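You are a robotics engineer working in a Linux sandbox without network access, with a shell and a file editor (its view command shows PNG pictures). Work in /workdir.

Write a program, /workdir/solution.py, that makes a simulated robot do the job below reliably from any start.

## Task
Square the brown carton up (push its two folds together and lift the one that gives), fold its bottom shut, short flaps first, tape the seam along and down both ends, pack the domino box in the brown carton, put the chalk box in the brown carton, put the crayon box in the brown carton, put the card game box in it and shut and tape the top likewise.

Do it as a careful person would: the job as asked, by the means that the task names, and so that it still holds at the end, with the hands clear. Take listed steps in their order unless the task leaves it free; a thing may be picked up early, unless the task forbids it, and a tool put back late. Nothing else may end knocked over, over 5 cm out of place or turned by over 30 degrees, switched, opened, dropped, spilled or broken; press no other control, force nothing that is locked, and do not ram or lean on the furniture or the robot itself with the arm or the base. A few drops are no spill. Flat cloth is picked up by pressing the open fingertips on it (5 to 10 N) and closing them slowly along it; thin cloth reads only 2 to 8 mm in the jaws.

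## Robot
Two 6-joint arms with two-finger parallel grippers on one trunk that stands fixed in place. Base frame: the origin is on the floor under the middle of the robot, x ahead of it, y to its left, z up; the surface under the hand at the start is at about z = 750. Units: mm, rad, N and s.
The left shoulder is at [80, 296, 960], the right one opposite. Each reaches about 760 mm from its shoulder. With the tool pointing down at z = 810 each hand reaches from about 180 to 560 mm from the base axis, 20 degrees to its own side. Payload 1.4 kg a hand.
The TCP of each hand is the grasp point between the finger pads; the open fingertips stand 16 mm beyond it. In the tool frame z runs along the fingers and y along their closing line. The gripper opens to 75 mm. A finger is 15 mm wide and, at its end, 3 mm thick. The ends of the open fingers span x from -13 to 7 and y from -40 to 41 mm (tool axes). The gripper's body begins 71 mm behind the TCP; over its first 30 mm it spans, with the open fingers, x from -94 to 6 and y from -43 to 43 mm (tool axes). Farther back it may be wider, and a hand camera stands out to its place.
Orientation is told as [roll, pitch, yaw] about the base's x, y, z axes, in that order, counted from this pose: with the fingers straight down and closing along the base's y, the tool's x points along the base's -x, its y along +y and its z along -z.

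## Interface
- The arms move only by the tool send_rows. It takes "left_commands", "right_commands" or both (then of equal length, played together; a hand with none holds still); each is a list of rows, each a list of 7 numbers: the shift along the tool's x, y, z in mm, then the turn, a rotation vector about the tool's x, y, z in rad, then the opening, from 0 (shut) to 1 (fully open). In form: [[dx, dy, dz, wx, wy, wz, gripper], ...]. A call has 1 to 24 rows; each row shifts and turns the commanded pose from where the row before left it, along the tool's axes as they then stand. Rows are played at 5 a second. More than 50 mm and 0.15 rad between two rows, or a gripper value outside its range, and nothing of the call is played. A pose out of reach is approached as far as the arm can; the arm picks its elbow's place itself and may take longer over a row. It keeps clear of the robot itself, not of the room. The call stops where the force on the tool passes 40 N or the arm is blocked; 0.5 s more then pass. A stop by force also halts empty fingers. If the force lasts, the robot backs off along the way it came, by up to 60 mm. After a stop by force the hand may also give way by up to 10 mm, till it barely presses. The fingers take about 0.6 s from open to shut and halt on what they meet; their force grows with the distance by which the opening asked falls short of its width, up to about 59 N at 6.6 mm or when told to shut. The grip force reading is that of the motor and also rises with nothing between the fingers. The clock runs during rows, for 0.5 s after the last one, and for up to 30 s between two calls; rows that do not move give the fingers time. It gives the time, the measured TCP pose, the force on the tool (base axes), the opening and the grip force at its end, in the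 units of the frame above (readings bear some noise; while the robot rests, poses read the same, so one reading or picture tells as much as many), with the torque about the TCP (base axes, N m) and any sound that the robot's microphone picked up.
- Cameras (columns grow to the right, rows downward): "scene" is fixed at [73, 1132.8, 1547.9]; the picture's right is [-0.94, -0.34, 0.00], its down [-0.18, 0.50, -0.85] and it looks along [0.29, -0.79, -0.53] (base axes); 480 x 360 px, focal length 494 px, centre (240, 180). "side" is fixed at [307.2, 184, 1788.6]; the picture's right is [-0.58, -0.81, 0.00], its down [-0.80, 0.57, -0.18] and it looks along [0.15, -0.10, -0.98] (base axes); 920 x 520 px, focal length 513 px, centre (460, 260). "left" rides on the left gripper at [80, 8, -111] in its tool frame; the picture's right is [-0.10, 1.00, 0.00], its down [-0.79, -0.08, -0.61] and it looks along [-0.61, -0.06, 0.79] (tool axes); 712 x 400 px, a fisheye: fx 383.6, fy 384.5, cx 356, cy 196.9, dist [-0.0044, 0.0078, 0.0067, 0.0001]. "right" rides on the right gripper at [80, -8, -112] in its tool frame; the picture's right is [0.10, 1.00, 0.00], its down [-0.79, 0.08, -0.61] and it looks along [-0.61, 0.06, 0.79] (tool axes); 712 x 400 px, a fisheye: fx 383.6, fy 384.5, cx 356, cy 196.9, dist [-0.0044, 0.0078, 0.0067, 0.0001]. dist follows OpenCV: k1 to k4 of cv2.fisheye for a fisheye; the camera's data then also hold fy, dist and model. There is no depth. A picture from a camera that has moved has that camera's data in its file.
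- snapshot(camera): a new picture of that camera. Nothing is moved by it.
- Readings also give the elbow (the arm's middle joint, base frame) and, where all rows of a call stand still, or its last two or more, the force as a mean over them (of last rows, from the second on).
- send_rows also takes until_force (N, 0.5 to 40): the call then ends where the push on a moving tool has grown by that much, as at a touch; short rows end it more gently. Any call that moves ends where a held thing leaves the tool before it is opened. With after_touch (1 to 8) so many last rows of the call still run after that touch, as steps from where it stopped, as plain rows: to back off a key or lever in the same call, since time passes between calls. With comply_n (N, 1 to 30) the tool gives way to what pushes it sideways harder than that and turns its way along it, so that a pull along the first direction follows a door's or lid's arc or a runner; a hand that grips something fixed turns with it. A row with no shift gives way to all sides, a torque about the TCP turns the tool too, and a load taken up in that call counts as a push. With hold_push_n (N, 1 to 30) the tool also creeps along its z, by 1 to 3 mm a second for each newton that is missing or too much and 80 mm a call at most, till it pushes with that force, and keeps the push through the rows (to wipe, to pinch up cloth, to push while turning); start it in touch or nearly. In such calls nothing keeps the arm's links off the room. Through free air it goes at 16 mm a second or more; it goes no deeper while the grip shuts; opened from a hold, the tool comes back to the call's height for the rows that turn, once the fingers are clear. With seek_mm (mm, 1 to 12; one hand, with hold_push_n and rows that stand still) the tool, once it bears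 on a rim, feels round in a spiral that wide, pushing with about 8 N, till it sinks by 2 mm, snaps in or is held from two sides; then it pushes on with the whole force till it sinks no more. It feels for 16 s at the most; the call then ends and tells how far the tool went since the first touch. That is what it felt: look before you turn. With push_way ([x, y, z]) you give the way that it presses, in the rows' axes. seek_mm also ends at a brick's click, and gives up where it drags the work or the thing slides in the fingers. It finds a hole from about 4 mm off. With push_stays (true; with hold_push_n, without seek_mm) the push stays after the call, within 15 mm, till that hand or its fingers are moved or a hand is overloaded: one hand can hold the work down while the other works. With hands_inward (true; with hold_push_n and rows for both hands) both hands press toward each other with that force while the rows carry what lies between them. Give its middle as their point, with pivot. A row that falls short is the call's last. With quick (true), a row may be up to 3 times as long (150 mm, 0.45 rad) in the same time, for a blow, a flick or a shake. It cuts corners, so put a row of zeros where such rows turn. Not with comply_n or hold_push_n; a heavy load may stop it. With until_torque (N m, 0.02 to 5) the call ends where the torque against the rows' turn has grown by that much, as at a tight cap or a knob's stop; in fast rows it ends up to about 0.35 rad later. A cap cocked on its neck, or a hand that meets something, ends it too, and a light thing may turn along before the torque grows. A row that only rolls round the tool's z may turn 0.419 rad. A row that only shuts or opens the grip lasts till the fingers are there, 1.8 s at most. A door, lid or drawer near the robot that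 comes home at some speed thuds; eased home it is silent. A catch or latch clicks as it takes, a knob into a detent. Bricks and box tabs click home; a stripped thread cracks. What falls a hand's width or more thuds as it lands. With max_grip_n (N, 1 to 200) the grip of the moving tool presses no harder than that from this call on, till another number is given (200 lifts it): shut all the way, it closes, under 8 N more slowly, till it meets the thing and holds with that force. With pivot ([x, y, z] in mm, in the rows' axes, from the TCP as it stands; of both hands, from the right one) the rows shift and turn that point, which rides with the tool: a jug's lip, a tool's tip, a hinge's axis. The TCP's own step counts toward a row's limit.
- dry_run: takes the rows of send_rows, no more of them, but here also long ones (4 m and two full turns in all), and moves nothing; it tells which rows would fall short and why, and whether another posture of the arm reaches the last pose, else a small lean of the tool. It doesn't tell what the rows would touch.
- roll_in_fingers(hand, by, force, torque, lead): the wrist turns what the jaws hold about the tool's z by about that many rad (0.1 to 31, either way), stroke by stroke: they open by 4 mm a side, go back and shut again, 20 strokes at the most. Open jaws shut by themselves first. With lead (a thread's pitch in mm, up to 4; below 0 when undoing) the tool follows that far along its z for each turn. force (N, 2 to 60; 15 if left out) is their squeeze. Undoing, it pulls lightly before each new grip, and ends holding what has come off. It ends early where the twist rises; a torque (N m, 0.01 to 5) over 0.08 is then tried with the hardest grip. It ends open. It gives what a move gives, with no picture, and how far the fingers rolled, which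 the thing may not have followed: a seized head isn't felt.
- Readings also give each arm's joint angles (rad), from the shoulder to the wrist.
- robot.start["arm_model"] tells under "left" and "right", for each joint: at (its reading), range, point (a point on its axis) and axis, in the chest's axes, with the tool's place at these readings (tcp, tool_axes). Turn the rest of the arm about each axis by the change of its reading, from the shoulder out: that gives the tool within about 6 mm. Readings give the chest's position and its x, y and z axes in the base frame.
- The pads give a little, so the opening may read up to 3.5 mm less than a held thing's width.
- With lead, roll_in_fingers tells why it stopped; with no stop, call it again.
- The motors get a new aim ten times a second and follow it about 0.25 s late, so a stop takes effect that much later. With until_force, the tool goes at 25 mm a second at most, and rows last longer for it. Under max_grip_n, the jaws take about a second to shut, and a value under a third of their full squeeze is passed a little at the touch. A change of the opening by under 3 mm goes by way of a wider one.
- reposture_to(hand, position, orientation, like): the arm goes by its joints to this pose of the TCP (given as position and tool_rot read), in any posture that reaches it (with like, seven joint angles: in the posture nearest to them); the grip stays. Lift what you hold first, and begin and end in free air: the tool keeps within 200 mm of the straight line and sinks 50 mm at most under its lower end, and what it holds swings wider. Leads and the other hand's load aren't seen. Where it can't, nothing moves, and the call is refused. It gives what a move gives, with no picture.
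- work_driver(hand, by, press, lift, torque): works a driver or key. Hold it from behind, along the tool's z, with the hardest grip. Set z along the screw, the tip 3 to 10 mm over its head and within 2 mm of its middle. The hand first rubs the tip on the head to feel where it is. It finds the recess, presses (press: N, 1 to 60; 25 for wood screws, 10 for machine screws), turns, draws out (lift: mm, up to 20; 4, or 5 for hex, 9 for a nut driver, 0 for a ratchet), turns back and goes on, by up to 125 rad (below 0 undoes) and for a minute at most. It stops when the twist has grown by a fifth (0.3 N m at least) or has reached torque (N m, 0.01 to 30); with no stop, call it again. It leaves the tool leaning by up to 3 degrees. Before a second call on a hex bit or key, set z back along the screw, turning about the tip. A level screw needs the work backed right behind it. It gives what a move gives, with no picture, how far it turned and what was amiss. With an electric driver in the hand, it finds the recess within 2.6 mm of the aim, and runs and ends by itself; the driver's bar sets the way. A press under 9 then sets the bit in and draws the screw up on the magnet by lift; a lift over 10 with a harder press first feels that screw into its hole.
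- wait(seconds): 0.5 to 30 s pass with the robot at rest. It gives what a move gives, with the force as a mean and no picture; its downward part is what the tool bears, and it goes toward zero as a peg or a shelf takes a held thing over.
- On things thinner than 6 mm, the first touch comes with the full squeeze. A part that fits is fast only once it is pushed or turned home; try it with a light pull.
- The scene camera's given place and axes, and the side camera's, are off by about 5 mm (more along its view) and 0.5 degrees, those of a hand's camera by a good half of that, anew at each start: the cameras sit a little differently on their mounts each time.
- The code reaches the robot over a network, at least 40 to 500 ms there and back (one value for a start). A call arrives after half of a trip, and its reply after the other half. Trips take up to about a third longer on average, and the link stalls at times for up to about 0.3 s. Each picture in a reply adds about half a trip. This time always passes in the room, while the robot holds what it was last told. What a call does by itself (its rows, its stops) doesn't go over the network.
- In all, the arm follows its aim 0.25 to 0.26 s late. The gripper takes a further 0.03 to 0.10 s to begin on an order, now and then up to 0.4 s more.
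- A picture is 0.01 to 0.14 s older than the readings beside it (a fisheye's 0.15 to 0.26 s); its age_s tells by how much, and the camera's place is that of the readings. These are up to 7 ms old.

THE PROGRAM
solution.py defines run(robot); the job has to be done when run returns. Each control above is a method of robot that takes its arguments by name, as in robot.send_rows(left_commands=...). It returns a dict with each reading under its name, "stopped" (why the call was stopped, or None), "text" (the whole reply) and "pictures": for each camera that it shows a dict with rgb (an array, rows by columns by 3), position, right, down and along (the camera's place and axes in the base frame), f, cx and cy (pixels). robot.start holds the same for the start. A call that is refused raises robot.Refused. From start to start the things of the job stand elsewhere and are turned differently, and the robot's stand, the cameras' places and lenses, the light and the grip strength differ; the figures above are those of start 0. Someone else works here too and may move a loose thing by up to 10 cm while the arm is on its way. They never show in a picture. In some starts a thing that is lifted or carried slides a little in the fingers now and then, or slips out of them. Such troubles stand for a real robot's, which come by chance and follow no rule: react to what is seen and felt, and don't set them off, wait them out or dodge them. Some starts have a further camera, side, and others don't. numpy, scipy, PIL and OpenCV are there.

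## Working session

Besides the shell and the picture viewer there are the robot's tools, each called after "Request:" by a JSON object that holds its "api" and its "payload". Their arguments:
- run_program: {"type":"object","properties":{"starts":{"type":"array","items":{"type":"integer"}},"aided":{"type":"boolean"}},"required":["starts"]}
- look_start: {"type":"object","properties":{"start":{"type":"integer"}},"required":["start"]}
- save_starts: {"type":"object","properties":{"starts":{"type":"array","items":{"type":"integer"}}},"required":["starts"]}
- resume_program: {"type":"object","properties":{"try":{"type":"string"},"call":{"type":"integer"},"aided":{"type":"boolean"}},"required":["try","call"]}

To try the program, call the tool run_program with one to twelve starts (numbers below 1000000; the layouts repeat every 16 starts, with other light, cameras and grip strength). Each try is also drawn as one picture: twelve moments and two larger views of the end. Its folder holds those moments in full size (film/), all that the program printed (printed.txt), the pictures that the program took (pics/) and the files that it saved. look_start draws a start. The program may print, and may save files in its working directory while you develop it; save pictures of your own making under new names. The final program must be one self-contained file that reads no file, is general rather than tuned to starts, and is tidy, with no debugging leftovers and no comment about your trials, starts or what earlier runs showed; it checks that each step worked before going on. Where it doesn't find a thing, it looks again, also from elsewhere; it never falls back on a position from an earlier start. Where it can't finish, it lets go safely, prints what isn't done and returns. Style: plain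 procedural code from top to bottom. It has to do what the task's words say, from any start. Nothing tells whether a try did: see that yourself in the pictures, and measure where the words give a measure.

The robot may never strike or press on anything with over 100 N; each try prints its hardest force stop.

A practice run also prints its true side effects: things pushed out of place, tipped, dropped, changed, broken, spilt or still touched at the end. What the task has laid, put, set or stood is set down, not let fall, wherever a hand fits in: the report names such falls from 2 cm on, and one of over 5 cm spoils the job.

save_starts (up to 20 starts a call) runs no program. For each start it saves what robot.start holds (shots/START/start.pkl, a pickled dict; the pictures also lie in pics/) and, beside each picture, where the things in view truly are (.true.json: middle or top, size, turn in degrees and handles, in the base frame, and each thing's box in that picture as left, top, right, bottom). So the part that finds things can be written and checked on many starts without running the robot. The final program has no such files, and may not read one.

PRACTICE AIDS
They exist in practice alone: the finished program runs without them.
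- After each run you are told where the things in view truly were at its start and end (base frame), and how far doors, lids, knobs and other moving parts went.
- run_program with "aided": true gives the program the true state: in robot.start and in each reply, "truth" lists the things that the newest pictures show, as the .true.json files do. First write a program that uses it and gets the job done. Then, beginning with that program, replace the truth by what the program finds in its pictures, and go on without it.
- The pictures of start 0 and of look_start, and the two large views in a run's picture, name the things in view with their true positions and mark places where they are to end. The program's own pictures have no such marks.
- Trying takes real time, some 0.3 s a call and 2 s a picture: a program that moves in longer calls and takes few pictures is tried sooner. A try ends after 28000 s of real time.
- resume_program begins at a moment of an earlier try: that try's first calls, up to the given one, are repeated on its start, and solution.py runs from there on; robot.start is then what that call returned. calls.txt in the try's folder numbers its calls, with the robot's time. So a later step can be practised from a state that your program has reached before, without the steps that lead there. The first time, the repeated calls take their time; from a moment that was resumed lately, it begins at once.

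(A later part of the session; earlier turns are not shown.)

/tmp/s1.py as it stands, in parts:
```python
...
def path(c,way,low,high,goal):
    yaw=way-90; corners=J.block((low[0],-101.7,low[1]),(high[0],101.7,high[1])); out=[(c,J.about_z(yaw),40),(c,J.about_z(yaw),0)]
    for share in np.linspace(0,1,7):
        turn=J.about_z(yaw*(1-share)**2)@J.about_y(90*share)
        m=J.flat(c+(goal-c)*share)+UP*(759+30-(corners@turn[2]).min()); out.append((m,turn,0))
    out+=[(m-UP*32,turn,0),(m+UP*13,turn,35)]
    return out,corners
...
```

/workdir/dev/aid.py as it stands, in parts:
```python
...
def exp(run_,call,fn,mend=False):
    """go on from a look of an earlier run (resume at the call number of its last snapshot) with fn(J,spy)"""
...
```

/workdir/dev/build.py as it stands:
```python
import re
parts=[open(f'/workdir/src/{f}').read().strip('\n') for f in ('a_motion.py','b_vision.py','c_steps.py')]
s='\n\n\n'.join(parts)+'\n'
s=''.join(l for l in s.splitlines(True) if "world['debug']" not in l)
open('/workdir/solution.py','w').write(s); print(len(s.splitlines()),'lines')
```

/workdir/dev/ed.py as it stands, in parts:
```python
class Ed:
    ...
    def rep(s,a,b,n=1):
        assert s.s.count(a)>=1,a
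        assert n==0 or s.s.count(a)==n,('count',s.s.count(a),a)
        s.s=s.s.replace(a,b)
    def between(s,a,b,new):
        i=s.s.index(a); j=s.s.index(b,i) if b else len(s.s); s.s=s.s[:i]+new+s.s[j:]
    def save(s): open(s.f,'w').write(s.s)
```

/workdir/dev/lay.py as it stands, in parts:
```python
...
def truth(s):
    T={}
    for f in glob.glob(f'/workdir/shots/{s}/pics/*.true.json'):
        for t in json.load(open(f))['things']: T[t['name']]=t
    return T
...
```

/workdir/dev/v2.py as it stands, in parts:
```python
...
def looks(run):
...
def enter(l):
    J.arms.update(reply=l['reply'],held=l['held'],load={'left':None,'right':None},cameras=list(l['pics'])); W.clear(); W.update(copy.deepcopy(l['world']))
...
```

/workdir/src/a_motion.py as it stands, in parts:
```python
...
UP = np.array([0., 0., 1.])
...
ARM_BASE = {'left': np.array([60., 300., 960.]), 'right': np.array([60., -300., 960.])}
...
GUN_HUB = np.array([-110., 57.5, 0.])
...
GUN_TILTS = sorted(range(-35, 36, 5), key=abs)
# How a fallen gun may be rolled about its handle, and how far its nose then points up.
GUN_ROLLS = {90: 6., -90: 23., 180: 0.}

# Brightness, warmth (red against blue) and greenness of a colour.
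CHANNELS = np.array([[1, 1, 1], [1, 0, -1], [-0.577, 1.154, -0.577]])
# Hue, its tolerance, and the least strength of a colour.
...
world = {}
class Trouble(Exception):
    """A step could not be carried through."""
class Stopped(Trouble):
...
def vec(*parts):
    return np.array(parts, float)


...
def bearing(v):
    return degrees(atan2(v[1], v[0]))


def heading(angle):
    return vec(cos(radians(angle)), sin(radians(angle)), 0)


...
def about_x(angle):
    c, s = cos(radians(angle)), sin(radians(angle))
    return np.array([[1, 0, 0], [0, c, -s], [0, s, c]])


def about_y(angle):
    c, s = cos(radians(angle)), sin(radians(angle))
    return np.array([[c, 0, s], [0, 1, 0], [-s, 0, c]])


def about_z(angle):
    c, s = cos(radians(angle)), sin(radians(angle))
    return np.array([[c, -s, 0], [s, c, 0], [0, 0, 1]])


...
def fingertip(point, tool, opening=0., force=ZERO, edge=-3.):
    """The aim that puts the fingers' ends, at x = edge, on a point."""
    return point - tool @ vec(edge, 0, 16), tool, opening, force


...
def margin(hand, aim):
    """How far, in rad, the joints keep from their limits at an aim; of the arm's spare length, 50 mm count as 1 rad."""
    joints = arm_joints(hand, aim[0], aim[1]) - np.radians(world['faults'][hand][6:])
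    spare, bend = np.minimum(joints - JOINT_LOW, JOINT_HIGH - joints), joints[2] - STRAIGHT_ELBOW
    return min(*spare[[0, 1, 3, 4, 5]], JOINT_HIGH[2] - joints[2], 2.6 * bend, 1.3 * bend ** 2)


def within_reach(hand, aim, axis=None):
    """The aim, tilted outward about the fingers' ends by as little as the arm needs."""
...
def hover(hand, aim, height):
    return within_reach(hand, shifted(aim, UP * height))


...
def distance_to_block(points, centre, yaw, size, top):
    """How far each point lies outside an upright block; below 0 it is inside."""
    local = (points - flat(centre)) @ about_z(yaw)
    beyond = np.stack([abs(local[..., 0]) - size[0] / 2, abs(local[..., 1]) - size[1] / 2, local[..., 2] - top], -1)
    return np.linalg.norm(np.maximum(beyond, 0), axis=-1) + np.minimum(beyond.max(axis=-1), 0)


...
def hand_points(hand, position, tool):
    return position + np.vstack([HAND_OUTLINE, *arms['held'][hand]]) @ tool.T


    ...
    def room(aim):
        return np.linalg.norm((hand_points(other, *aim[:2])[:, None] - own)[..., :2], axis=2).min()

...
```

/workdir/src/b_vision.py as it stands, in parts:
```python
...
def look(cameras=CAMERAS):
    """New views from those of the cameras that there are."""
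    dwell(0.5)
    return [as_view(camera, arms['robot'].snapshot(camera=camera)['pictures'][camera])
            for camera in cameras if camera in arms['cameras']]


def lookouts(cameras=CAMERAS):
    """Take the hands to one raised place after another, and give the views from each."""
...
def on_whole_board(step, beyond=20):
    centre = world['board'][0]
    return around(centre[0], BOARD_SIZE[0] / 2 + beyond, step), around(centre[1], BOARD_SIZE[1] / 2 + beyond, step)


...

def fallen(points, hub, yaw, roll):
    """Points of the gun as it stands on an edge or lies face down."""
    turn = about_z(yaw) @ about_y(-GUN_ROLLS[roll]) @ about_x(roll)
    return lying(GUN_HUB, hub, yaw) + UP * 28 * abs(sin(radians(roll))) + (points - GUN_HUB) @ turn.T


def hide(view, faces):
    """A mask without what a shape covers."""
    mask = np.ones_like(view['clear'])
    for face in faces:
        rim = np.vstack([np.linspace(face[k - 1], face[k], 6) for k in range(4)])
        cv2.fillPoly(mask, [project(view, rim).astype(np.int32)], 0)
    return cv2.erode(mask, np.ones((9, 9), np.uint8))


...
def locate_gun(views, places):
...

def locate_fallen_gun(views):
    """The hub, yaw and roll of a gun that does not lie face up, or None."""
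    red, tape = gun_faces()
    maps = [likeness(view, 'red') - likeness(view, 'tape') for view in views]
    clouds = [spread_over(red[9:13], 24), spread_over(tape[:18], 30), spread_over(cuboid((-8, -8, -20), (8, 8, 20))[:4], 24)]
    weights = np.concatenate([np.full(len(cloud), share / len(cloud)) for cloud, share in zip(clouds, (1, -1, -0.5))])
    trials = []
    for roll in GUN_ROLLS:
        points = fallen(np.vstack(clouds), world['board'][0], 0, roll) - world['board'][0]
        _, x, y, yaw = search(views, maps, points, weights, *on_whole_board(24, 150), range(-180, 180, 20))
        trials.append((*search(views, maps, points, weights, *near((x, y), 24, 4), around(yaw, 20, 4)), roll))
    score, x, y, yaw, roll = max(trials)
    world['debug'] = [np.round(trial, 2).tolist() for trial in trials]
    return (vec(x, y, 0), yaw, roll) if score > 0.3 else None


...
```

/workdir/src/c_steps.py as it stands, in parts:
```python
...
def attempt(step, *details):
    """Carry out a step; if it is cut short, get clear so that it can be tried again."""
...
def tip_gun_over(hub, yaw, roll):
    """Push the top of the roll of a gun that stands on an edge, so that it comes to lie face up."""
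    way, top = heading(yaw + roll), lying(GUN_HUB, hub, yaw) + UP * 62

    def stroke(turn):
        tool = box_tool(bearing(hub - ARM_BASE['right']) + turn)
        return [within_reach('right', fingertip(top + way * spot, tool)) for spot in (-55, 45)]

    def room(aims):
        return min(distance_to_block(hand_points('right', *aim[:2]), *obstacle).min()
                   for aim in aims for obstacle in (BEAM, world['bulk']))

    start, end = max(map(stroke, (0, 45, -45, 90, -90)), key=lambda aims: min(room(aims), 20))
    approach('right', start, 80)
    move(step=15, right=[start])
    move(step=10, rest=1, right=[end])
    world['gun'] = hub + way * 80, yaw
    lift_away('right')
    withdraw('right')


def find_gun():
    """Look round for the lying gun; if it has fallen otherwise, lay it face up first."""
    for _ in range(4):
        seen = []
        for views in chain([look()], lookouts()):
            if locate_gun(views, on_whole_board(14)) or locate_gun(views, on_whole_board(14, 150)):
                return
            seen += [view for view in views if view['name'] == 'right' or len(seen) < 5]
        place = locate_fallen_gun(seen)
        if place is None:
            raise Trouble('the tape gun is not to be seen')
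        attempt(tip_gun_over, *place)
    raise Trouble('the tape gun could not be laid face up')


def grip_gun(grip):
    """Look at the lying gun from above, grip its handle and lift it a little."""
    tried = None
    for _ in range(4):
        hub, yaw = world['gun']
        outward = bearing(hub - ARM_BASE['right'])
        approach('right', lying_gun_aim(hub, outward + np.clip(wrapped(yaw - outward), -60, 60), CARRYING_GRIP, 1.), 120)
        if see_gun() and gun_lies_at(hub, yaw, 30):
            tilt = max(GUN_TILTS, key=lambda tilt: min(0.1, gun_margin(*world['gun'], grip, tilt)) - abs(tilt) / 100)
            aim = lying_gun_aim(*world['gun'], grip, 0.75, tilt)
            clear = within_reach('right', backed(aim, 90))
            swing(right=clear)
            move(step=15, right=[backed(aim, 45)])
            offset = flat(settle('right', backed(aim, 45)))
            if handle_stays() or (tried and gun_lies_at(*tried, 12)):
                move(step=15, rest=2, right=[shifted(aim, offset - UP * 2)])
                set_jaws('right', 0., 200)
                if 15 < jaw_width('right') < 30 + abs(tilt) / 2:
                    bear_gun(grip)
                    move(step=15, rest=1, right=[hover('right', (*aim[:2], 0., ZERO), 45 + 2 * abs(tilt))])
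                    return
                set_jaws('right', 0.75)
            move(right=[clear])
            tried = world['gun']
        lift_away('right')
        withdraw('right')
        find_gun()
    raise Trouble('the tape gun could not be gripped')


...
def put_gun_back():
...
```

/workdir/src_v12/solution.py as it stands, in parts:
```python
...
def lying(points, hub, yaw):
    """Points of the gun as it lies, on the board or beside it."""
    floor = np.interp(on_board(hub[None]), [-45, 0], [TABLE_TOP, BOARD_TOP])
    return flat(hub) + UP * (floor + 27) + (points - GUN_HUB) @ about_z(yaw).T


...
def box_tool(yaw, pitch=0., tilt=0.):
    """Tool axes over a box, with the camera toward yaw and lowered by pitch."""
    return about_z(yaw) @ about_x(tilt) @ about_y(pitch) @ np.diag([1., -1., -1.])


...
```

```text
truly, at the end (base frame, mm): domino box middle [502.0, 206.0, 777.0], turned 116.0 degrees; brown carton inside top [331.0, 45.0, 833.0], turned -88.0 degrees; chalk box middle [300.0, -275.0, 774.0], turned 2.0 degrees; crayon box middle [313.0, 296.0, 773.0], turned -127.0 degrees; card game box middle [526.0, -275.0, 771.0], turned -82.0 degrees; brown carton back bottom flap middle [293.0, -96.0, 770.0], turned to 0.2 degrees (shut 90.0, open 0.0); brown carton left bottom flap middle [292.0, 74.0, 767.0], turned to 0.3 degrees (shut 90.0, open 0.0); brown carton front bottom flap middle [289.0, 44.0, 761.0], turned to -0.2 degrees (shut 90.0, open 0.0); brown carton back wall middle [379.0, -94.0, 770.0], turned to 178.0 degrees (shut 90.0, open 0.0); brown carton left wall middle [375.0, 76.0, 767.0], turned to 2.0 degrees (shut 90.0, open 0.0); base tier left door middle [368.0, 434.0, 871.0], turned to 0.0 degrees (shut 0.0, open 150.0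); black work board middle [390.0, -40.0, 754.0], turned -90.0 degrees; brown carton left top flap middle [457.0, 79.0, 767.0], turned to 0.2 degrees (shut 90.0, open 0.0); brown carton back top flap middle [466.0, -91.0, 769.0], turned to 0.1 degrees (shut 90.0, open 0.0); base tier front snap bead middle [477.0, 439.0, 967.0], slid to 0.0 (shut 0.0, open 4.0); brown carton front top flap middle [462.0, 49.0, 761.0], turned to 0.1 degrees (shut 90.0, open 0.0)
truly, parts that move: brown carton back bottom flap turns from 90 (shut) to 0 (open) degrees: 0 at the start, 0 to 0.2 on the way, 0.2 at the end; brown carton left bottom flap turns from 90 (shut) to 0 (open) degrees: 0 at the start, 0 to 0.3 on the way, 0.3 at the end; brown carton back wall turns from 90 (shut) to 0 (open) degrees: 178 at the start, 178 to 178 on the way, 178 at the end; brown carton left wall turns from 90 (shut) to 0 (open) degrees: 2 at the start, 2 to 2 on the way, 2 at the end; brown carton front bottom flap turns from 90 (shut) to 0 (open) degrees: 0 at the start, -0.2 to 0 on the way, -0.2 at the end; brown carton back top flap turns from 90 (shut) to 0 (open) degrees: 0 at the start, 0 to 0.1 on the way, 0.1 at the end; brown carton left top flap turns from 90 (shut) to 0 (open) degrees: 0 at the start, 0 to 0.2 on the way, 0.2 at the end; brown carton front top flap turns from 90 (shut) to 0 (open) degrees: 0 at the start, 0 to 0.1 on the way, 0.1 at the end
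drop 0.44 back 61
  lies [545.0, -354.0, 804.0] yaw 103.0 tilt 12 h [[583.0, -439.0, 785.0]]
Gave up (the tape gun could not be gripped). Not done: exp; end
t 229.0 cpu 73 MB 328 C 377 -24 766 top 1.00 0.03 -0.00 az 92 th 2 b 0 ? -0 0 t 0 ? 0 0
```

```bash
cd /workdir; grep -n "tip_gun" runs/076_start9/trace.txt | head -9 | sed 's/| C .* t [^ ]* [^ ]* [^ ]* [^ ]*//' | cut -c1-260; grep back_off runs/076_start9/vis.txt | cut -c1-250; echo; grep -n "tip_gun" runs/076_start12/trace.txt | head -7 | sed 's/| C .* t [^ ]* [^ ]* [^ ]* [^ ]*//' | cut -c1-260; echo 14; tail -25 runs/076_start14/vis.txt | cut -c1-150; echo 5;  tail -12 runs/076_start5/vis.txt | cut -c1-150
```

```text
8 c59 FAIL back_off Stopped('dropped') attempt:27 None cpu0
16 c108 FAIL back_off Stopped('the right hand cannot reach') approach:121<tip_gun_over:730<attempt:27 [[3.25,559.73,-320.07,132.0,90.0],[5.17,559.73,-316.07,128.0,-90.0],[2.55,643.73,-272.07,100.0,180.0]] cpu4
23 c152 FAIL back_off Stopped('the right hand cannot reach') approach:121<tip_gun_over:730<attempt:27 [[3.23,559.73,-320.07,132.0,90.0],[5.15,559.73,-320.07,128.0,-90.0],[2.52,643.73,-272.07,100.0,180.0]] cpu3
30 c196 FAIL back_off Stopped('the right hand cannot reach') approach:121<tip_gun_over:730<attempt:27 [[3.24,559.73,-320.07,132.0,90.0],[5.2,559.73,-316.07,128.0,-90.0],[2.54,643.73,-272.07,100.0,180.0]] cpu3
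37 c240 FAIL back_off Stopped('the right hand cannot reach') approach:121<tip_gun_over:730<attempt:27 [[3.23,559.73,-320.07,132.0,90.0],[5.15,559.73,-316.07,128.0,-90.0],[2.53,631.73,-284.07,104.0,180.0]] cpu4
37 c243 FAIL back_off Trouble('the tape gun could not be laid face up') find_gun:750<run:1054 None cpu0

14
18 c125 FAIL gun e 0.0 0.0 0.0 ((0.78),(0.08)) cpu1
18 c125 FAIL gun e 0.0 0.0 0.0 ((1.05),(0.28)) cpu1
19 c131 FAIL gun e 0.0 0.0 0.0 ((1.16),(0.25)) cpu1
19 c131 FAIL gun e 0.0 0.0 0.0 ((1.19),(0.27)) cpu1
20 c137 FAIL gun e 0.0 0.0 0.0 ((0.77),(0.34)) cpu1
20 c137 FAIL gun e -12.3 -14.3 6.3 ((0.77),(0.35)) cpu1
21 c143 FAIL gun e 0.0 0.0 0.0 ((1.34),(0.34)) cpu1
22 c150 FAIL gun e 0.0 0.0 0.0 ((1.67),(0.31)) cpu1
22 c150 FAIL gun e 0.0 0.0 0.0 ((1.64),(0.34)) cpu1
23 c156 FAIL gun e 0.0 0.0 0.0 ((0.76),(0.06)) cpu1
23 c156 FAIL gun e 0.0 0.0 0.0 ((1.04),(0.29)) cpu1
24 c162 FAIL gun e 0.0 0.0 0.0 ((1.17),(0.26)) cpu1
24 c162 FAIL gun e 0.0 0.0 0.0 ((1.21),(0.26)) cpu1
25 c168 FAIL gun e 0.0 0.0 0.0 ((0.78),(0.32)) cpu1
25 c168 FAIL gun e -12.2 -14.5 6.2 ((0.80),(0.36)) cpu1
26 c174 FAIL gun e 0.0 0.0 0.0 ((1.34),(0.29)) cpu0
27 c181 FAIL gun e 0.0 0.0 0.0 ((1.69),(0.30)) cpu1
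27 c181 FAIL gun e 0.0 0.0 0.0 ((1.69),(0.31)) cpu1
28 c187 FAIL gun e 0.0 0.0 0.0 ((0.79),(0.17)) cpu1
28 c187 FAIL gun e 0.0 0.0 0.0 ((1.02),(0.29)) cpu1
29 c193 FAIL gun e 0.0 0.0 0.0 ((1.15),(0.27)) cpu1
29 c193 FAIL gun e 0.0 0.0 0.0 ((1.13),(0.28)) cpu1
30 c199 FAIL gun e 0.0 0.0 0.0 ((0.77),(0.35)) cpu1
30 c199 FAIL gun e -12.2 -14.3 6.2 ((0.76),(0.36)) cpu1
30 c199 FAIL back_off Trouble('the tape gun could not be gripped') grip_gun:780<take_gun:820<carry_gun_home:832<attempt:27<put_gun_back:842<run:105 No
5
41 c355 FAIL gun e 0.0 0.0 0.0 ((1.11),(0.16)) cpu1
41 c355 FAIL gun e 0.0 0.0 0.0 ((1.64),(0.27)) cpu1
42 c361 FAIL gun e -160.8 515.2 13.3 ((0.44),(0.38)) cpu1
43 c368 FAIL gun e 0.0 0.0 0.0 ((0.32),(0.31)) cpu1
44 c375 FAIL gun e 0.0 0.0 0.0 ((1.12),(0.18)) cpu1
44 c375 FAIL gun e 0.0 0.0 0.0 ((1.63),(0.26)) cpu1
45 c381 FAIL gun e -161.9 514.6 12.8 ((0.44),(0.39)) cpu1
46 c388 FAIL gun e 0.0 0.0 0.0 None cpu0
47 c395 FAIL gun e 0.0 0.0 0.0 ((1.10),(0.17)) cpu1
47 c395 FAIL gun e 0.0 0.0 0.0 ((1.63),(0.26)) cpu1
48 c401 FAIL gun e -163.0 514.4 12.3 ((0.44),(0.39)) cpu1
48 c401 FAIL back_off Trouble('the tape gun could not be gripped') grip_gun:780<take_gun:820<carry_gun_home:832<attempt:27<put_gun_back:842<run:105 No
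```

```bash
cd /workdir; cp src_v12/solution.py solution.py; sed -n 306,331p src/a_motion.py; python3 - <<'E'
import sys; sys.path.insert(0,'dev')
import v2,numpy as np
J=v2.J; UP=J.UP
l=v2.looks('076_start9')[16]; v2.enter(l)
for hub,yaw in (((560,-316),128),((638,-218),156),((555,-443),88),((468,-177),-164),((587,-225),148)):
    hub=J.vec(*hub,0); way=J.heading(yaw-90); top=J.lying(J.GUN_HUB,hub,yaw)+UP*62
    print(hub[:2],yaw)
    for turn in (0,45,-45,90,-90):
        tool=J.box_tool(J.bearing(hub-J.ARM_BASE['right'])+turn)
        A=[J.within_reach('right',J.fingertip(top+way*s,tool)) for s in (-55,45)]
        H=[J.hover('right',A[0],h) for h in (50,80,110)]
        print('  ',turn,[round(J.margin('right',a),2) for a in A+H],[round(np.degrees(np.arccos(-a[1][2,2]))) for a in A+H],[round(J.distance_to_block(J.hand_points('right',*a[:2]),*J.BEAM).min()) for a in A])
E
```

```text
def move(step=30., rest=0, turn=0.12, grip_force=None, **ways):
    """Lead the named hands together through their lists of aims, in rows of at most step mm; gives whether they got there."""
    rows = {hand: [arms['aim'][hand]] for hand in ways}
    for leg in range(max(len(way) for way in ways.values())):
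        spans = {hand: (rows[hand][-1], way[min(leg, len(way) - 1)]) for hand, way in ways.items()}
        count = 1
        for hand, (a, b) in spans.items():
            start, end = sprung_pose(hand, a), sprung_pose(hand, b)
            count = max(count, int(np.linalg.norm(end[0] - start[0]) / step + 0.999),
                        int(np.linalg.norm(turn_between(start[1], end[1])) / turn + 0.999))
        for hand, (a, b) in spans.items():
            opening = a[2] if b[2] is None else b[2]
            rows[hand] += [(a[0] + (b[0] - a[0]) * k, blend(a[1], b[1], k), opening, a[3] + (b[3] - a[3]) * k)
                           for k in np.arange(1, count + 1) / count]
    for hand in ways:
        rows[hand] = rows[hand][1:] + [rows[hand][-1]] * rest
        if min(margin(hand, aim) for aim in rows[hand]) < -0.12:
            raise Stopped(f'the {hand} hand cannot reach')
    for first in range(0, max(map(len, rows.values())), 24):
        if not play({hand: rows[hand][first:first + 24] for hand in ways}, grip_force):
            if max(np.linalg.norm(arms['aim'][hand][0] - rows[hand][-1][0]) for hand in ways) > 30:
                raise Stopped('an arm fell short')
            return False
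    return True
[ 560. -316.] 128
   0 [np.float64(-1.01), np.float64(-1.02), np.float64(-1.01), np.float64(-1.01), np.float64(-1.01)] [24, 21, 24, 24, 24] [227, 310]
   45 [np.float64(-0.15), np.float64(-0.3), np.float64(-0.15), np.float64(-0.15), np.float64(-0.15)] [24, 21, 24, 24, 24] [224, 307]
   -45 [np.float64(-0.3), np.float64(-0.17), np.float64(-0.3), np.float64(-0.3), np.float64(-0.3)] [24, 21, 24, 24, 24] [226, 309]
   90 [np.float64(0.34), np.float64(0.37), np.float64(0.26), np.float64(0.24), np.float64(0.21)] [0, 9, 3, 6, 9] [315, 379]
   -90 [np.float64(0.37), np.float64(0.33), np.float64(0.28), np.float64(0.26), np.float64(0.24)] [0, 9, 3, 6, 9] [317, 381]
[ 638. -218.] 156
   0 [np.float64(-1.0), np.float64(-1.01), np.float64(-1.0), np.float64(-1.0), np.float64(-1.0)] [18, 18, 18, 18, 18] [330, 371]
   45 [np.float64(-0.16), np.float64(-0.32), np.float64(-0.16), np.float64(-0.16), np.float64(-0.16)] [18, 18, 18, 18, 18] [337, 378]
   -45 [np.float64(-0.32), np.float64(-0.17), np.float64(-0.32), np.float64(-0.32), np.float64(-0.32)] [18, 18, 18, 18, 18] [328, 369]
   90 [np.float64(0.22), np.float64(0.39), np.float64(0.45), np.float64(0.22), np.float64(0.23)] [12, 24, 18, 18, 21] [393, 412]
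   -90 [np.float64(0.36), np.float64(0.29), np.float64(0.32), np.float64(0.36), np.float64(0.37)] [12, 24, 15, 18, 21] [382, 400]
[ 555. -443.] 88
   0 [np.float64(-1.06), np.float64(-1.05), np.float64(-1.06), np.float64(-1.06), np.float64(-1.06)] [24, 18, 24, 24, 24] [207, 315]
   45 [np.float64(-0.2), np.float64(-0.27), np.float64(-0.2), np.float64(-0.2), np.float64(-0.2)] [24, 18, 24, 24, 24] [205, 313]
   -45 [np.float64(-0.25), np.float64(-0.21), np.float64(-0.25), np.float64(-0.25), np.float64(-0.25)] [24, 18, 24, 24, 24] [223, 331]
   90 [np.float64(0.35), np.float64(0.22), np.float64(0.27), np.float64(0.25), np.float64(0.22)] [0, 12, 3, 6, 9] [294, 369]
   -90 [np.float64(0.36), np.float64(0.46), np.float64(0.28), np.float64(0.26), np.float64(0.23)] [0, 15, 3, 6, 9] [301, 374]
[ 468. -177.] -164
   0 [np.float64(-0.95), np.float64(-0.96), np.float64(-0.95), np.float64(-0.95), np.float64(-0.95)] [24, 24, 24, 24, 24] [187, 163]
   45 [np.float64(-0.09), np.float64(-0.34), np.float64(-0.09), np.float64(-0.09), np.float64(-0.09)] [24, 24, 24, 24, 24] [206, 181]
   -45 [np.float64(-0.35), np.float64(-0.1), np.float64(-0.35), np.float64(-0.35), np.float64(-0.35)] [24, 24, 24, 24, 24] [187, 162]
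   90 [np.float64(0.44), np.float64(0.46), np.float64(0.26), np.float64(0.23), np.float64(0.29)] [0, 0, 0, 3, 9] [284, 256]
   -90 [np.float64(0.46), np.float64(0.44), np.float64(0.29), np.float64(0.26), np.float64(0.23)] [0, 0, 0, 3, 6] [261, 234]
[ 587. -225.] 148
   0 [np.float64(-1.0), np.float64(-1.01), np.float64(-1.0), np.float64(-1.0), np.float64(-1.0)] [21, 18, 21, 21, 21] [269, 327]
   45 [np.float64(-0.15), np.float64(-0.31), np.float64(-0.15), np.float64(-0.15), np.float64(-0.15)] [21, 18, 21, 21, 21] [276, 334]
   -45 [np.float64(-0.31), np.float64(-0.17), np.float64(-0.31), np.float64(-0.31), np.float64(-0.31)] [21, 18, 21, 21, 21] [267, 324]
   90 [np.float64(0.28), np.float64(0.45), np.float64(0.32), np.float64(0.31), np.float64(0.29)] [3, 15, 9, 12, 15] [353, 384]
   -90 [np.float64(0.32), np.float64(0.35), np.float64(0.24), np.float64(0.23), np.float64(0.21)] [3, 15, 6, 9, 12] [341, 373]
```

```bash
cd /workdir; python3 - <<'E'
import sys; sys.path.insert(0,'dev')
from ed import Ed
e=Ed('src/a_motion.py')
e.between("# How a fallen gun may be rolled","\n# Brightness","""# The gun may fall so that it stands on an edge: how it is then rolled about its handle, and how far its nose points up.
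GUN_EDGES = {90: 6., -90: 23.}
""")
e.save()
e=Ed('src/b_vision.py')
e.between("def fallen(","def hide(",'''def on_edge(points, hub, yaw, roll):
    """Points of the gun as it stands on an edge."""
    turn = about_z(yaw) @ about_y(-GUN_EDGES[roll]) @ about_x(roll)
    return lying(GUN_HUB, hub, yaw) + UP * 28 + (points - GUN_HUB) @ turn.T


''')
e.rep("def locate_fallen_gun(views):","def locate_gun_on_edge(views):")
e.rep("of a gun that does not lie face up, or None","of a gun that stands on an edge, or None")
e.rep("for roll in GUN_ROLLS:","for roll in GUN_EDGES:")
e.rep("points = fallen(","points = on_edge(")
e.rep("if score > 0.3 else None","if score > 0.2 * len(views) else None")
e.save()
e=Ed('src/c_steps.py')
e.rep("(0, 45, -45, 90, -90)), key=lambda aims: min(room(aims), 20))","(180, 135, -135, 90, -90)), key=lambda aims: min(room(aims), 20))")
e.between("def find_gun():","def grip_gun(grip):",'''def find_gun():
    """Look round for the lying gun; if it stands on an edge instead, tip it over first."""
    for _ in range(3):
        seen = []
        for count, views in enumerate(chain([look()], lookouts())):
            if locate_gun(views, on_whole_board(14)) or locate_gun(views, on_whole_board(14, 150)):
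                return
            seen += [view for view in views if view['name'] == 'right' or count < 2]
        place = locate_gun_on_edge(seen)
        if place is None:
            raise Trouble('the tape gun is not to be seen')
        attempt(tip_gun_over, *place)
    raise Trouble('the tape gun could not be laid face up')


''')
e.save()
import v2
print([(l['i'],l['n'],l['tag']) for l in v2.looks('076_start9')[7:11]])
E
cat > solution.py <<'E'
import sys; sys.path.insert(0,'/workdir/dev')
import aid
def fn(J,spy):
    J.find_gun(); print('found',J.world['gun'],spy.truth['red tape gun']); J.put_gun_back(); print('home',spy.truth['red tape gun'])
import v2
run=aid.exp('076_start9',v2.looks('076_start9')[9]['n'],fn)
E
grep -n "^6[0-9] \|^7[0-2] " runs/076_start9/calls.txt | tr '\n' ';'
```

```text
[(7, 47, 'see_gun<grip_gun<take_gun<run'), (8, 54, 'handle_stays<grip_gun<take_gun<run'), (9, 67, 'run'), (10, 72, 'find_gun<run')]
60:60 108.3 s send_rows;61:61 109.8 s send_rows;62:62 113.0 s send_rows;63:63 114.5 s wait;64:64 115.0 s snapshot;65:65 115.9 s snapshot;66:66 116.6 s snapshot;67:67 117.3 s snapshot;68:68 119.1 s wait;69:69 119.5 s snapshot;70:70 120.3 s snapshot;71:71 121.0 s snapshot;72:72 121.7 s snapshot;
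```

Request:
{"api": "resume_program", "payload": {"try": "076_start9", "call": 67, "aided": true}}

```text
start 9: the program ran to its end; ended at 286 s after 107 calls; force stops 0; side effects: none; picture: runs/077_start9/film.png
truly, at the start (base frame, mm): domino box middle [513.0, 315.0, 777.0], turned -111.0 degrees; brown carton inside top [345.0, 80.0, 832.0], turned -90.0 degrees; chalk box middle [235.0, -83.0, 774.0], turned -96.0 degrees; crayon box middle [234.0, 249.0, 773.0], turned 110.0 degrees; card game box middle [515.0, -232.0, 771.0], turned 25.0 degrees; brown carton back bottom flap middle [304.0, -60.0, 770.0], turned to 0.0 degrees (shut 90.0, open 0.0); brown carton left bottom flap middle [308.0, 110.0, 767.0], turned to 0.0 degrees (shut 90.0, open 0.0); brown carton left wall middle [390.0, 110.0, 767.0], turned to 2.0 degrees (shut 90.0, open 0.0); brown carton back wall middle [390.0, -60.0, 770.0], turned to 178.0 degrees (shut 90.0, open 0.0); brown carton right wall middle [390.0, -90.0, 763.0], turned to 2.0 degrees (shut 90.0, open 0.0); brown carton front bottom flap middle [304.0, 80.0, 761.0], turned to 0.0 degrees (shut 90.0, open 0.0); brown carton left top flap middle [472.0, 110.0, 767.0], turned to 0.0 degrees (shut 90.0, open 0.0); black work board middle [390.0, 10.0, 754.0], turned -90.0 degrees; brown carton front top flap middle [476.0, 80.0, 761.0], turned to 0.0 degrees (shut 90.0, open 0.0); brown carton back top flap middle [476.0, -60.0, 770.0], turned to 0.0 degrees (shut 90.0, open 0.0); base tier left door middle [358.0, 484.0, 871.0], turned to 0.0 degrees (shut 0.0, open 150.0)
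truly, at the end (base frame, mm): brown carton middle [382.0, 99.0, 761.0], turned -90.0 degrees; domino box middle [513.0, 315.0, 777.0], turned -111.0 degrees; brown carton inside top [337.0, 98.0, 833.0], turned -90.0 degrees; chalk box middle [235.0, -83.0, 774.0], turned -96.0 degrees; crayon box middle [234.0, 249.0, 773.0], turned 110.0 degrees; card game box middle [515.0, -232.0, 771.0], turned 25.0 degrees; base tier front snap bead middle [467.0, 485.0, 967.0], slid to 0.0 (shut 0.0, open 4.0); base tier left door middle [358.0, 484.0, 871.0], turned to 0.0 degrees (shut 0.0, open 150.0); red tape gun middle [395.0, -350.0, 788.0], turned 0.0 degrees; base tier door frame middle [467.0, 483.0, 846.0], turned to 90.0 degrees (shut 0.0, open 90.0); brown carton left bottom flap middle [299.0, 128.0, 767.0], turned to 0.2 degrees (shut 90.0, open 0.0); brown carton left wall middle [382.0, 129.0, 767.0], turned to 2.0 degrees (shut 90.0, open 0.0); base tier right door middle [576.0, 481.0, 871.0], turned to 0.0 degrees (shut 0.0, open 150.0); brown carton front bottom flap middle [296.0, 98.0, 761.0], turned to -0.1 degrees (shut 90.0, open 0.0); base tier left snap bead middle [237.0, 688.0, 967.0], slid to 0.0 (shut 0.0, open 4.0); brown carton left top flap middle [464.0, 129.0, 767.0], turned to 0.2 degrees (shut 90.0, open 0.0)
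truly, parts that move: brown carton back bottom flap turns from 90 (shut) to 0 (open) degrees: 0 at the start, 0 to 0.1 on the way, 0.1 at the end; brown carton left bottom flap turns from 90 (shut) to 0 (open) degrees: 0 at the start, 0 to 0.2 on the way, 0.2 at the end; brown carton left wall turns from 90 (shut) to 0 (open) degrees: 2 at the start, 2 to 2 on the way, 2 at the end; brown carton back wall turns from 90 (shut) to 0 (open) degrees: 178 at the start, 178 to 178 on the way, 178 at the end; brown carton right wall turns from 90 (shut) to 0 (open) degrees: 2 at the start, 2 to 2 on the way, 2 at the end; brown carton front bottom flap turns from 90 (shut) to 0 (open) degrees: 0 at the start, -0.1 to 0 on the way, -0.1 at the end; brown carton left top flap turns from 90 (shut) to 0 (open) degrees: 0 at the start, 0 to 0.2 on the way, 0.2 at the end; brown carton front top flap turns from 90 (shut) to 0 (open) degrees: 0 at the start, 0 to 0 on the way, 0 at the end
found (array([ 624.1, -255.6,    0. ]), np.float64(115.54351364702632)) {'name': 'red tape gun', 'centre': [646.0, -280.0, 781.0], 'size': [307.0, 125.0, 58.0], 'yaw': 115.0, 'tilt': 4, 'foot_top_z': [747.0, 816.0], 'handles': [[702.0, -357.0, 779.0]]}
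home {'name': 'red tape gun', 'centre': [395.0, -350.0, 788.0], 'size': [307.0, 125.0, 58.0], 'yaw': 0.0, 'tilt': 0, 'foot_top_z': [759.0, 817.0], 'handles': [[301.0, -367.0, 788.0]]}
All steps are done.
t 283.1 cpu 20 MB 349 C 382 28 760 top 1.00 0.00 -0.00 az 90 th 2 b 0 ? -0 ? t 0 ? ? ?
```

```bash
cd /workdir; cp solution.py dev/stub_edge.py; cp src_v12/solution.py solution.py; d=$(ls -d runs/077*); grep -n "tip_gun" $d/trace.txt | sed 's/| C .* t [^ ]* [^ ]* [^ ]* [^ ]*//' | cut -c1-220; grep back_off $d/vis.txt | cut -c1-200
```

```text
17:111 t182 approach:121<tip_gun_over:730 r[-4 0 -0 F -2 1 -0 w0]  
18:112 t183 approach:122<tip_gun_over:730 r[-1 0 2 F -1 -0 -1 w0]  
19:113 t185 tip_gun_over:731<find_gun:749 r[-0 0 3 F 2 -0 0 w0]  
20:114 t189 tip_gun_over:732<find_gun:749 r[-1 -1 2 F -1 0 -0 w0]  red  646 -280 781 y115 t4 
21:115 t190 lift_away:126<tip_gun_over:734 r[-1 -1 -2 F -2 0 -1 w0]  
22:116 t194 tip_gun_over:735<find_gun:749 r[1 -1 -1 F 0 -1 -1 w75]  
```

```bash
cd /workdir; python3 dev/build.py; diff src_v12/solution.py solution.py; grep -n -i "debug" solution.py; python3 -c "
import ast,re
s=open('solution.py').read(); t=ast.parse(s)
names=[n.name for n in t.body if isinstance(n,(ast.FunctionDef,ast.ClassDef))]
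print('unused',[n for n in names if len(re.findall(r'\b'+n+r'\b',s))<2],'dups',{n for n in names if names.count(n)>1},'longest',max(map(len,s.split('\n'))))
import solution"; mkdir -p src_v13; cp src/*.py solution.py src_v13/
```

```text
2196 lines
60a61,62
> # The gun may fall so that it stands on an edge: how it is then rolled about its handle, and how far its nose points up.
> GUN_EDGES = {90: 6., -90: 23.}
838a841,846
> def on_edge(points, hub, yaw, roll):
>     """Points of the gun as it stands on an edge."""
>     turn = about_z(yaw) @ about_y(-GUN_EDGES[roll]) @ about_x(roll)
>     return lying(GUN_HUB, hub, yaw) + UP * 28 + (points - GUN_HUB) @ turn.T
> 
> 
907,909c915,927
< def find_gun():
<     look_round(lambda views: locate_gun(views, on_whole_board(14)) or locate_gun(views, on_whole_board(14, 150)),
<                'the tape gun is not to be seen')
---
> def locate_gun_on_edge(views):
>     """The hub, yaw and roll of a gun that stands on an edge, or None."""
>     red, tape = gun_faces()
>     maps = [likeness(view, 'red') - likeness(view, 'tape') for view in views]
>     clouds = [spread_over(red[9:13], 24), spread_over(tape[:18], 30), spread_over(cuboid((-8, -8, -20), (8, 8, 20))[:4], 24)]
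>     weights = np.concatenate([np.full(len(cloud), share / len(cloud)) for cloud, share in zip(clouds, (1, -1, -0.5))])
>     trials = []
>     for roll in GUN_EDGES:
>         points = on_edge(np.vstack(clouds), world['board'][0], 0, roll) - world['board'][0]
>         _, x, y, yaw = search(views, maps, points, weights, *on_whole_board(24, 150), range(-180, 180, 20))
>         trials.append((*search(views, maps, points, weights, *near((x, y), 24, 4), around(yaw, 20, 4)), roll))
>     score, x, y, yaw, roll = max(trials)
>     return (vec(x, y, 0), yaw, roll) if score > 0.2 * len(views) else None
1834a1853,1888
> 
> 
> def tip_gun_over(hub, yaw, roll):
>     """Push the top of the roll of a gun that stands on an edge, so that it comes to lie face up."""
>     way, top = heading(yaw + roll), lying(GUN_HUB, hub, yaw) + UP * 62
> 
>     def stroke(turn):
>         tool = box_tool(bearing(hub - ARM_BASE['right']) + turn)
>         return [within_reach('right', fingertip(top + way * spot, tool)) for spot in (-55, 45)]
> 
>     def room(aims):
>         return min(distance_to_block(hand_points('right', *aim[:2]), *obstacle).min()
>                    for aim in aims for obstacle in (BEAM, world['bulk']))
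> 
>     start, end = max(map(stroke, (180, 135, -135, 90, -90)), key=lambda aims: min(room(aims), 20))
>     approach('right', start, 80)
>     move(step=15, right=[start])
>     move(step=10, rest=1, right=[end])
>     world['gun'] = hub + way * 80, yaw
>     lift_away('right')
>     withdraw('right')
> 
> 
> def find_gun():
>     """Look round for the lying gun; if it stands on an edge instead, tip it over first."""
>     for _ in range(3):
>         seen = []
>         for count, views in enumerate(chain([look()], lookouts())):
>             if locate_gun(views, on_whole_board(14)) or locate_gun(views, on_whole_board(14, 150)):
>                 return
>             seen += [view for view in views if view['name'] == 'right' or count < 2]
>         place = locate_gun_on_edge(seen)
>         if place is None:
>             raise Trouble('the tape gun is not to be seen')
>         attempt(tip_gun_over, *place)
>     raise Trouble('the tape gun could not be laid face up')
unused [] dups set() longest 140
```

Request:
{"api": "run_program", "payload": {"starts": [164,170,172,173,174,176,177,180,182,184,185]}}

```text
start 164: the program ran to its end; ended at 945 s after 625 calls; force stops 0; side effects: none; picture: runs/078_start164/film.png
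truly, at the start (base frame, mm): brown carton middle [390.0, 180.0, 761.0], turned -90.0 degrees; domino box middle [539.0, 381.0, 777.0], turned -23.0 degrees; brown carton inside top [345.0, 180.0, 832.0], turned -90.0 degrees; chalk box middle [247.0, -127.0, 774.0], turned -58.0 degrees; crayon box middle [348.0, 376.0, 773.0], turned -96.0 degrees; card game box middle [550.0, 43.0, 771.0], turned -99.0 degrees; brown carton back bottom flap middle [304.0, 40.0, 770.0], turned to 0.0 degrees (shut 90.0, open 0.0); brown carton back wall middle [390.0, 40.0, 770.0], turned to 178.0 degrees (shut 90.0, open 0.0); brown carton left bottom flap middle [308.0, 210.0, 767.0], turned to 0.0 degrees (shut 90.0, open 0.0); brown carton left wall middle [390.0, 210.0, 767.0], turned to 2.0 degrees (shut 90.0, open 0.0); brown carton front bottom flap middle [304.0, 180.0, 761.0], turned to 0.0 degrees (shut 90.0, open 0.0); black work board middle [390.0, 110.0, 754.0], turned -90.0 degrees; brown carton left top flap middle [472.0, 210.0, 767.0], turned to 0.0 degrees (shut 90.0, open 0.0); base tier left door middle [336.0, 587.0, 871.0], turned to 0.0 degrees (shut 0.0, open 150.0); base tier front snap bead middle [445.0, 589.0, 967.0], slid to 0.0 (shut 0.0, open 4.0); brown carton back top flap middle [476.0, 40.0, 770.0], turned to 0.0 degrees (shut 90.0, open 0.0)
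truly, at the end (base frame, mm): brown carton middle [443.0, 80.0, 811.0], turned -28.0 degrees; brown carton left top flap middle [352.0, 48.0, 858.0], turned to 90.0 degrees (shut 90.0, open 0.0); brown carton left wall middle [321.0, 64.0, 811.0], turned to 88.9 degrees (shut 90.0, open 0.0); brown carton front top flap middle [427.0, 49.0, 862.0], turned to 90.3 degrees (shut 90.0, open 0.0); red tape gun middle [396.0, -253.0, 788.0], turned 0.0 degrees; brown carton back top flap middle [394.0, -16.0, 862.0], turned to 90.2 degrees (shut 90.0, open 0.0); brown carton back wall middle [377.0, -48.0, 811.0], turned to 91.1 degrees (shut 90.0, open 0.0); black work board middle [390.0, 110.0, 754.0], turned -90.0 degrees; brown carton right top flap middle [468.0, -16.0, 858.0], turned to 90.0 degrees (shut 90.0, open 0.0); brown carton right wall middle [500.0, -32.0, 811.0], turned to 88.9 degrees (shut 90.0, open 0.0)
truly, parts that move: brown carton back bottom flap turns from 90 (shut) to 0 (open) degrees: 0 at the start, 0 to 90.3 on the way, 90 at the end; brown carton back wall turns from 90 (shut) to 0 (open) degrees: 178 at the start, 45 to 178 on the way, 91.1 at the end; brown carton left bottom flap turns from 90 (shut) to 0 (open) degrees: 0 at the start, 0 to 142.3 on the way, 89.8 at the end; brown carton left wall turns from 90 (shut) to 0 (open) degrees: 2 at the start, 2 to 135 on the way, 88.9 at the end; brown carton front bottom flap turns from 90 (shut) to 0 (open) degrees: 0 at the start, 0 to 90.4 on the way, 90 at the end; brown carton left top flap turns from 90 (shut) to 0 (open) degrees: 0 at the start, -0.7 to 140.8 on the way, 90 at the end; base tier left door turns from 0 (shut) to 150 (open) degrees: 0 at the start, 0 to 0 on the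 way, 0 at the end; base tier front snap bead slides from 0 (shut) to 4 (open) mm: 0 at the start, 0 to 0 on the way, 0 at the end
All steps are done.

start 170: the program ran to its end; ended at 1179 s after 666 calls; force stops 0; side effects: none; picture: runs/078_start170/film.png
truly, at the start (base frame, mm): brown carton middle [440.0, 80.0, 761.0], turned -90.0 degrees; domino box middle [600.0, 174.0, 777.0], turned 98.0 degrees; brown carton inside top [395.0, 80.0, 832.0], turned -90.0 degrees; chalk box middle [350.0, -225.0, 774.0], turned 2.0 degrees; crayon box middle [330.0, 230.0, 773.0], turned 163.0 degrees; card game box middle [485.0, -225.0, 771.0], turned 5.0 degrees; brown carton back bottom flap middle [354.0, -60.0, 770.0], turned to 0.0 degrees (shut 90.0, open 0.0); brown carton left bottom flap middle [358.0, 110.0, 767.0], turned to 0.0 degrees (shut 90.0, open 0.0); brown carton front bottom flap middle [354.0, 80.0, 761.0], turned to 0.0 degrees (shut 90.0, open 0.0); brown carton back wall middle [440.0, -60.0, 770.0], turned to 178.0 degrees (shut 90.0, open 0.0); brown carton left wall middle [440.0, 110.0, 767.0], turned to 2.0 degrees (shut 90.0, open 0.0); black work board middle [440.0, 10.0, 754.0], turned -90.0 degrees; brown carton back top flap middle [526.0, -60.0, 770.0], turned to 0.0 degrees (shut 90.0, open 0.0); brown carton left top flap middle [522.0, 110.0, 767.0], turned to 0.0 degrees (shut 90.0, open 0.0); brown carton front top flap middle [526.0, 80.0, 761.0], turned to 0.0 degrees (shut 90.0, open 0.0); red tape gun middle [448.0, -350.0, 788.0], turned 0.0 degrees
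truly, at the end (base frame, mm): brown carton middle [439.0, 78.0, 811.0], turned -28.0 degrees; brown carton left top flap middle [348.0, 46.0, 858.0], turned to 90.0 degrees (shut 90.0, open 0.0); brown carton left wall middle [316.0, 63.0, 811.0], turned to 88.9 degrees (shut 90.0, open 0.0); brown carton front top flap middle [422.0, 47.0, 862.0], turned to 90.3 degrees (shut 90.0, open 0.0); brown carton back top flap middle [389.0, -18.0, 862.0], turned to 90.1 degrees (shut 90.0, open 0.0); red tape gun middle [446.0, -352.0, 788.0], turned -1.0 degrees; brown carton right top flap middle [464.0, -17.0, 858.0], turned to 90.0 degrees (shut 90.0, open 0.0); brown carton back wall middle [372.0, -49.0, 811.0], turned to 91.1 degrees (shut 90.0, open 0.0); black work board middle [440.0, 10.0, 754.0], turned -90.0 degrees; brown carton right wall middle [495.0, -34.0, 811.0], turned to 88.9 degrees (shut 90.0, open 0.0); base tier left door middle [386.0, 487.0, 871.0], turned to 0.0 degrees (shut 0.0, open 150.0); base tier front snap bead middle [495.0, 489.0, 967.0], slid to 0.0 (shut 0.0, open 4.0)
truly, parts that move: brown carton back bottom flap turns from 90 (shut) to 0 (open) degrees: 0 at the start, -0.2 to 90.3 on the way, 90 at the end; brown carton left bottom flap turns from 90 (shut) to 0 (open) degrees: 0 at the start, 0 to 144.5 on the way, 89.7 at the end; brown carton front bottom flap turns from 90 (shut) to 0 (open) degrees: 0 at the start, 0 to 90.4 on the way, 90 at the end; brown carton back wall turns from 90 (shut) to 0 (open) degrees: 178 at the start, 45 to 178 on the way, 91.1 at the end; brown carton left wall turns from 90 (shut) to 0 (open) degrees: 2 at the start, 2 to 135 on the way, 88.9 at the end; brown carton back top flap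 turns from 90 (shut) to 0 (open) degrees: 0 at the start, -1.5 to 90.4 on the way, 90.1 at the end; brown carton left top flap turns from 90 (shut) to 0 (open) degrees: 0 at the start, 0 to 139.7 on the way, 90 at the end; brown carton front top flap turns from 90 (shut) to 0 (open) degrees: 0 at the start, -0.1 to 90.3 on the way, 90.3 at the end
All steps are done.

start 172: the program ran to its end; ended at 889 s after 612 calls; force stops 0; side effects: none; picture: runs/078_start172/film.png
truly, at the start (base frame, mm): brown carton middle [390.0, -20.0, 761.0], turned -90.0 degrees; domino box middle [459.0, 255.0, 777.0], turned -44.0 degrees; brown carton inside top [345.0, -20.0, 832.0], turned -90.0 degrees; chalk box middle [249.0, -311.0, 774.0], turned 36.0 degrees; crayon box middle [334.0, 135.0, 773.0], turned -38.0 degrees; card game box middle [435.0, -325.0, 771.0], turned 5.0 degrees; brown carton back bottom flap middle [304.0, -160.0, 770.0], turned to 0.0 degrees (shut 90.0, open 0.0); brown carton right bottom flap middle [308.0, -190.0, 763.0], turned to -0.0 degrees (shut 90.0, open 0.0); brown carton back wall middle [390.0, -160.0, 770.0], turned to 178.0 degrees (shut 90.0, open 0.0); brown carton right wall middle [390.0, -190.0, 763.0], turned to 2.0 degrees (shut 90.0, open 0.0); brown carton left bottom flap middle [308.0, 10.0, 767.0], turned to 0.0 degrees (shut 90.0, open 0.0); brown carton left wall middle [390.0, 10.0, 767.0], turned to 2.0 degrees (shut 90.0, open 0.0); black work board middle [390.0, -90.0, 754.0], turned -90.0 degrees; brown carton front bottom flap middle [304.0, -20.0, 761.0], turned to 0.0 degrees (shut 90.0, open 0.0); brown carton back top flap middle [476.0, -160.0, 770.0], turned to 0.0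 degrees (shut 90.0, open 0.0); brown carton right top flap middle [472.0, -190.0, 763.0], turned to -0.0 degrees (shut 90.0, open 0.0)
truly, at the end (base frame, mm): brown carton middle [435.0, 55.0, 811.0], turned -29.0 degrees; brown carton left top flap middle [344.0, 25.0, 858.0], turned to 90.0 degrees (shut 90.0, open 0.0); brown carton left wall middle [313.0, 41.0, 811.0], turned to 88.9 degrees (shut 90.0, open 0.0); brown carton front top flap middle [418.0, 24.0, 862.0], turned to 90.3 degrees (shut 90.0, open 0.0); brown carton back top flap middle [385.0, -40.0, 862.0], turned to 90.1 degrees (shut 90.0, open 0.0); red tape gun middle [401.0, -451.0, 788.0], turned 0.0 degrees; base tier left door middle [336.0, 387.0, 871.0], turned to 0.0 degrees (shut 0.0, open 150.0); base tier front snap bead middle [445.0, 389.0, 967.0], slid to 0.0 (shut 0.0, open 4.0); brown carton right top flap middle [459.0, -41.0, 858.0], turned to 90.0 degrees (shut 90.0, open 0.0); brown carton back wall middle [368.0, -71.0, 811.0], turned to 91.1 degrees (shut 90.0, open 0.0); base tier door frame middle [445.0, 387.0, 846.0], turned to 90.0 degrees (shut 0.0, open 90.0); brown carton right wall middle [491.0, -57.0, 811.0], turned to 88.9 degrees (shut 90.0, open 0.0); black work board middle [390.0, -90.0, 754.0], turned -90.0 degrees; base tier right door middle [554.0, 387.0, 871.0], turned to 0.0 degrees (shut 0.0, open 150.0)
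truly, parts that move: brown carton back bottom flap turns from 90 (shut) to 0 (open) degrees: 0 at the start, -1.5 to 90.3 on the way, 90 at the end; brown carton right bottom flap turns from 90 (shut) to 0 (open) degrees: -0 at the start, -0 to 144 on the way, 89.7 at the end; brown carton back wall turns from 90 (shut) to 0 (open) degrees: 178 at the start, 45 to 178 on the way, 91.1 at the end; brown carton right wall turns from 90 (shut) to 0 (open) degrees: 2 at the start, 2 to 135 on the way, 88.9 at the end; brown carton left bottom flap turns from 90 (shut) to 0 (open) degrees: 0 at the start, 0 to 146.1 on the way, 89.7 at the end; brown carton left wall turns from 90 (shut) to 0 (open) degrees: 2 at the start, 2 to 135 on the way, 88.9 at the end; brown carton front bottom flap turns from 90 (shut) to 0 (open) degrees: 0 at the start, -1.5 to 90.3 on the way, 90 at the end; brown carton back top flap turns from 90 (shut) to 0 (open) degrees: 0 at the start, -1.5 to 90.3 on the way, 90.1 at the end
All steps are done.

start 173: the program ran to its end; ended at 867 s after 616 calls; force stops 0; side effects: none; picture: runs/078_start173/film.png
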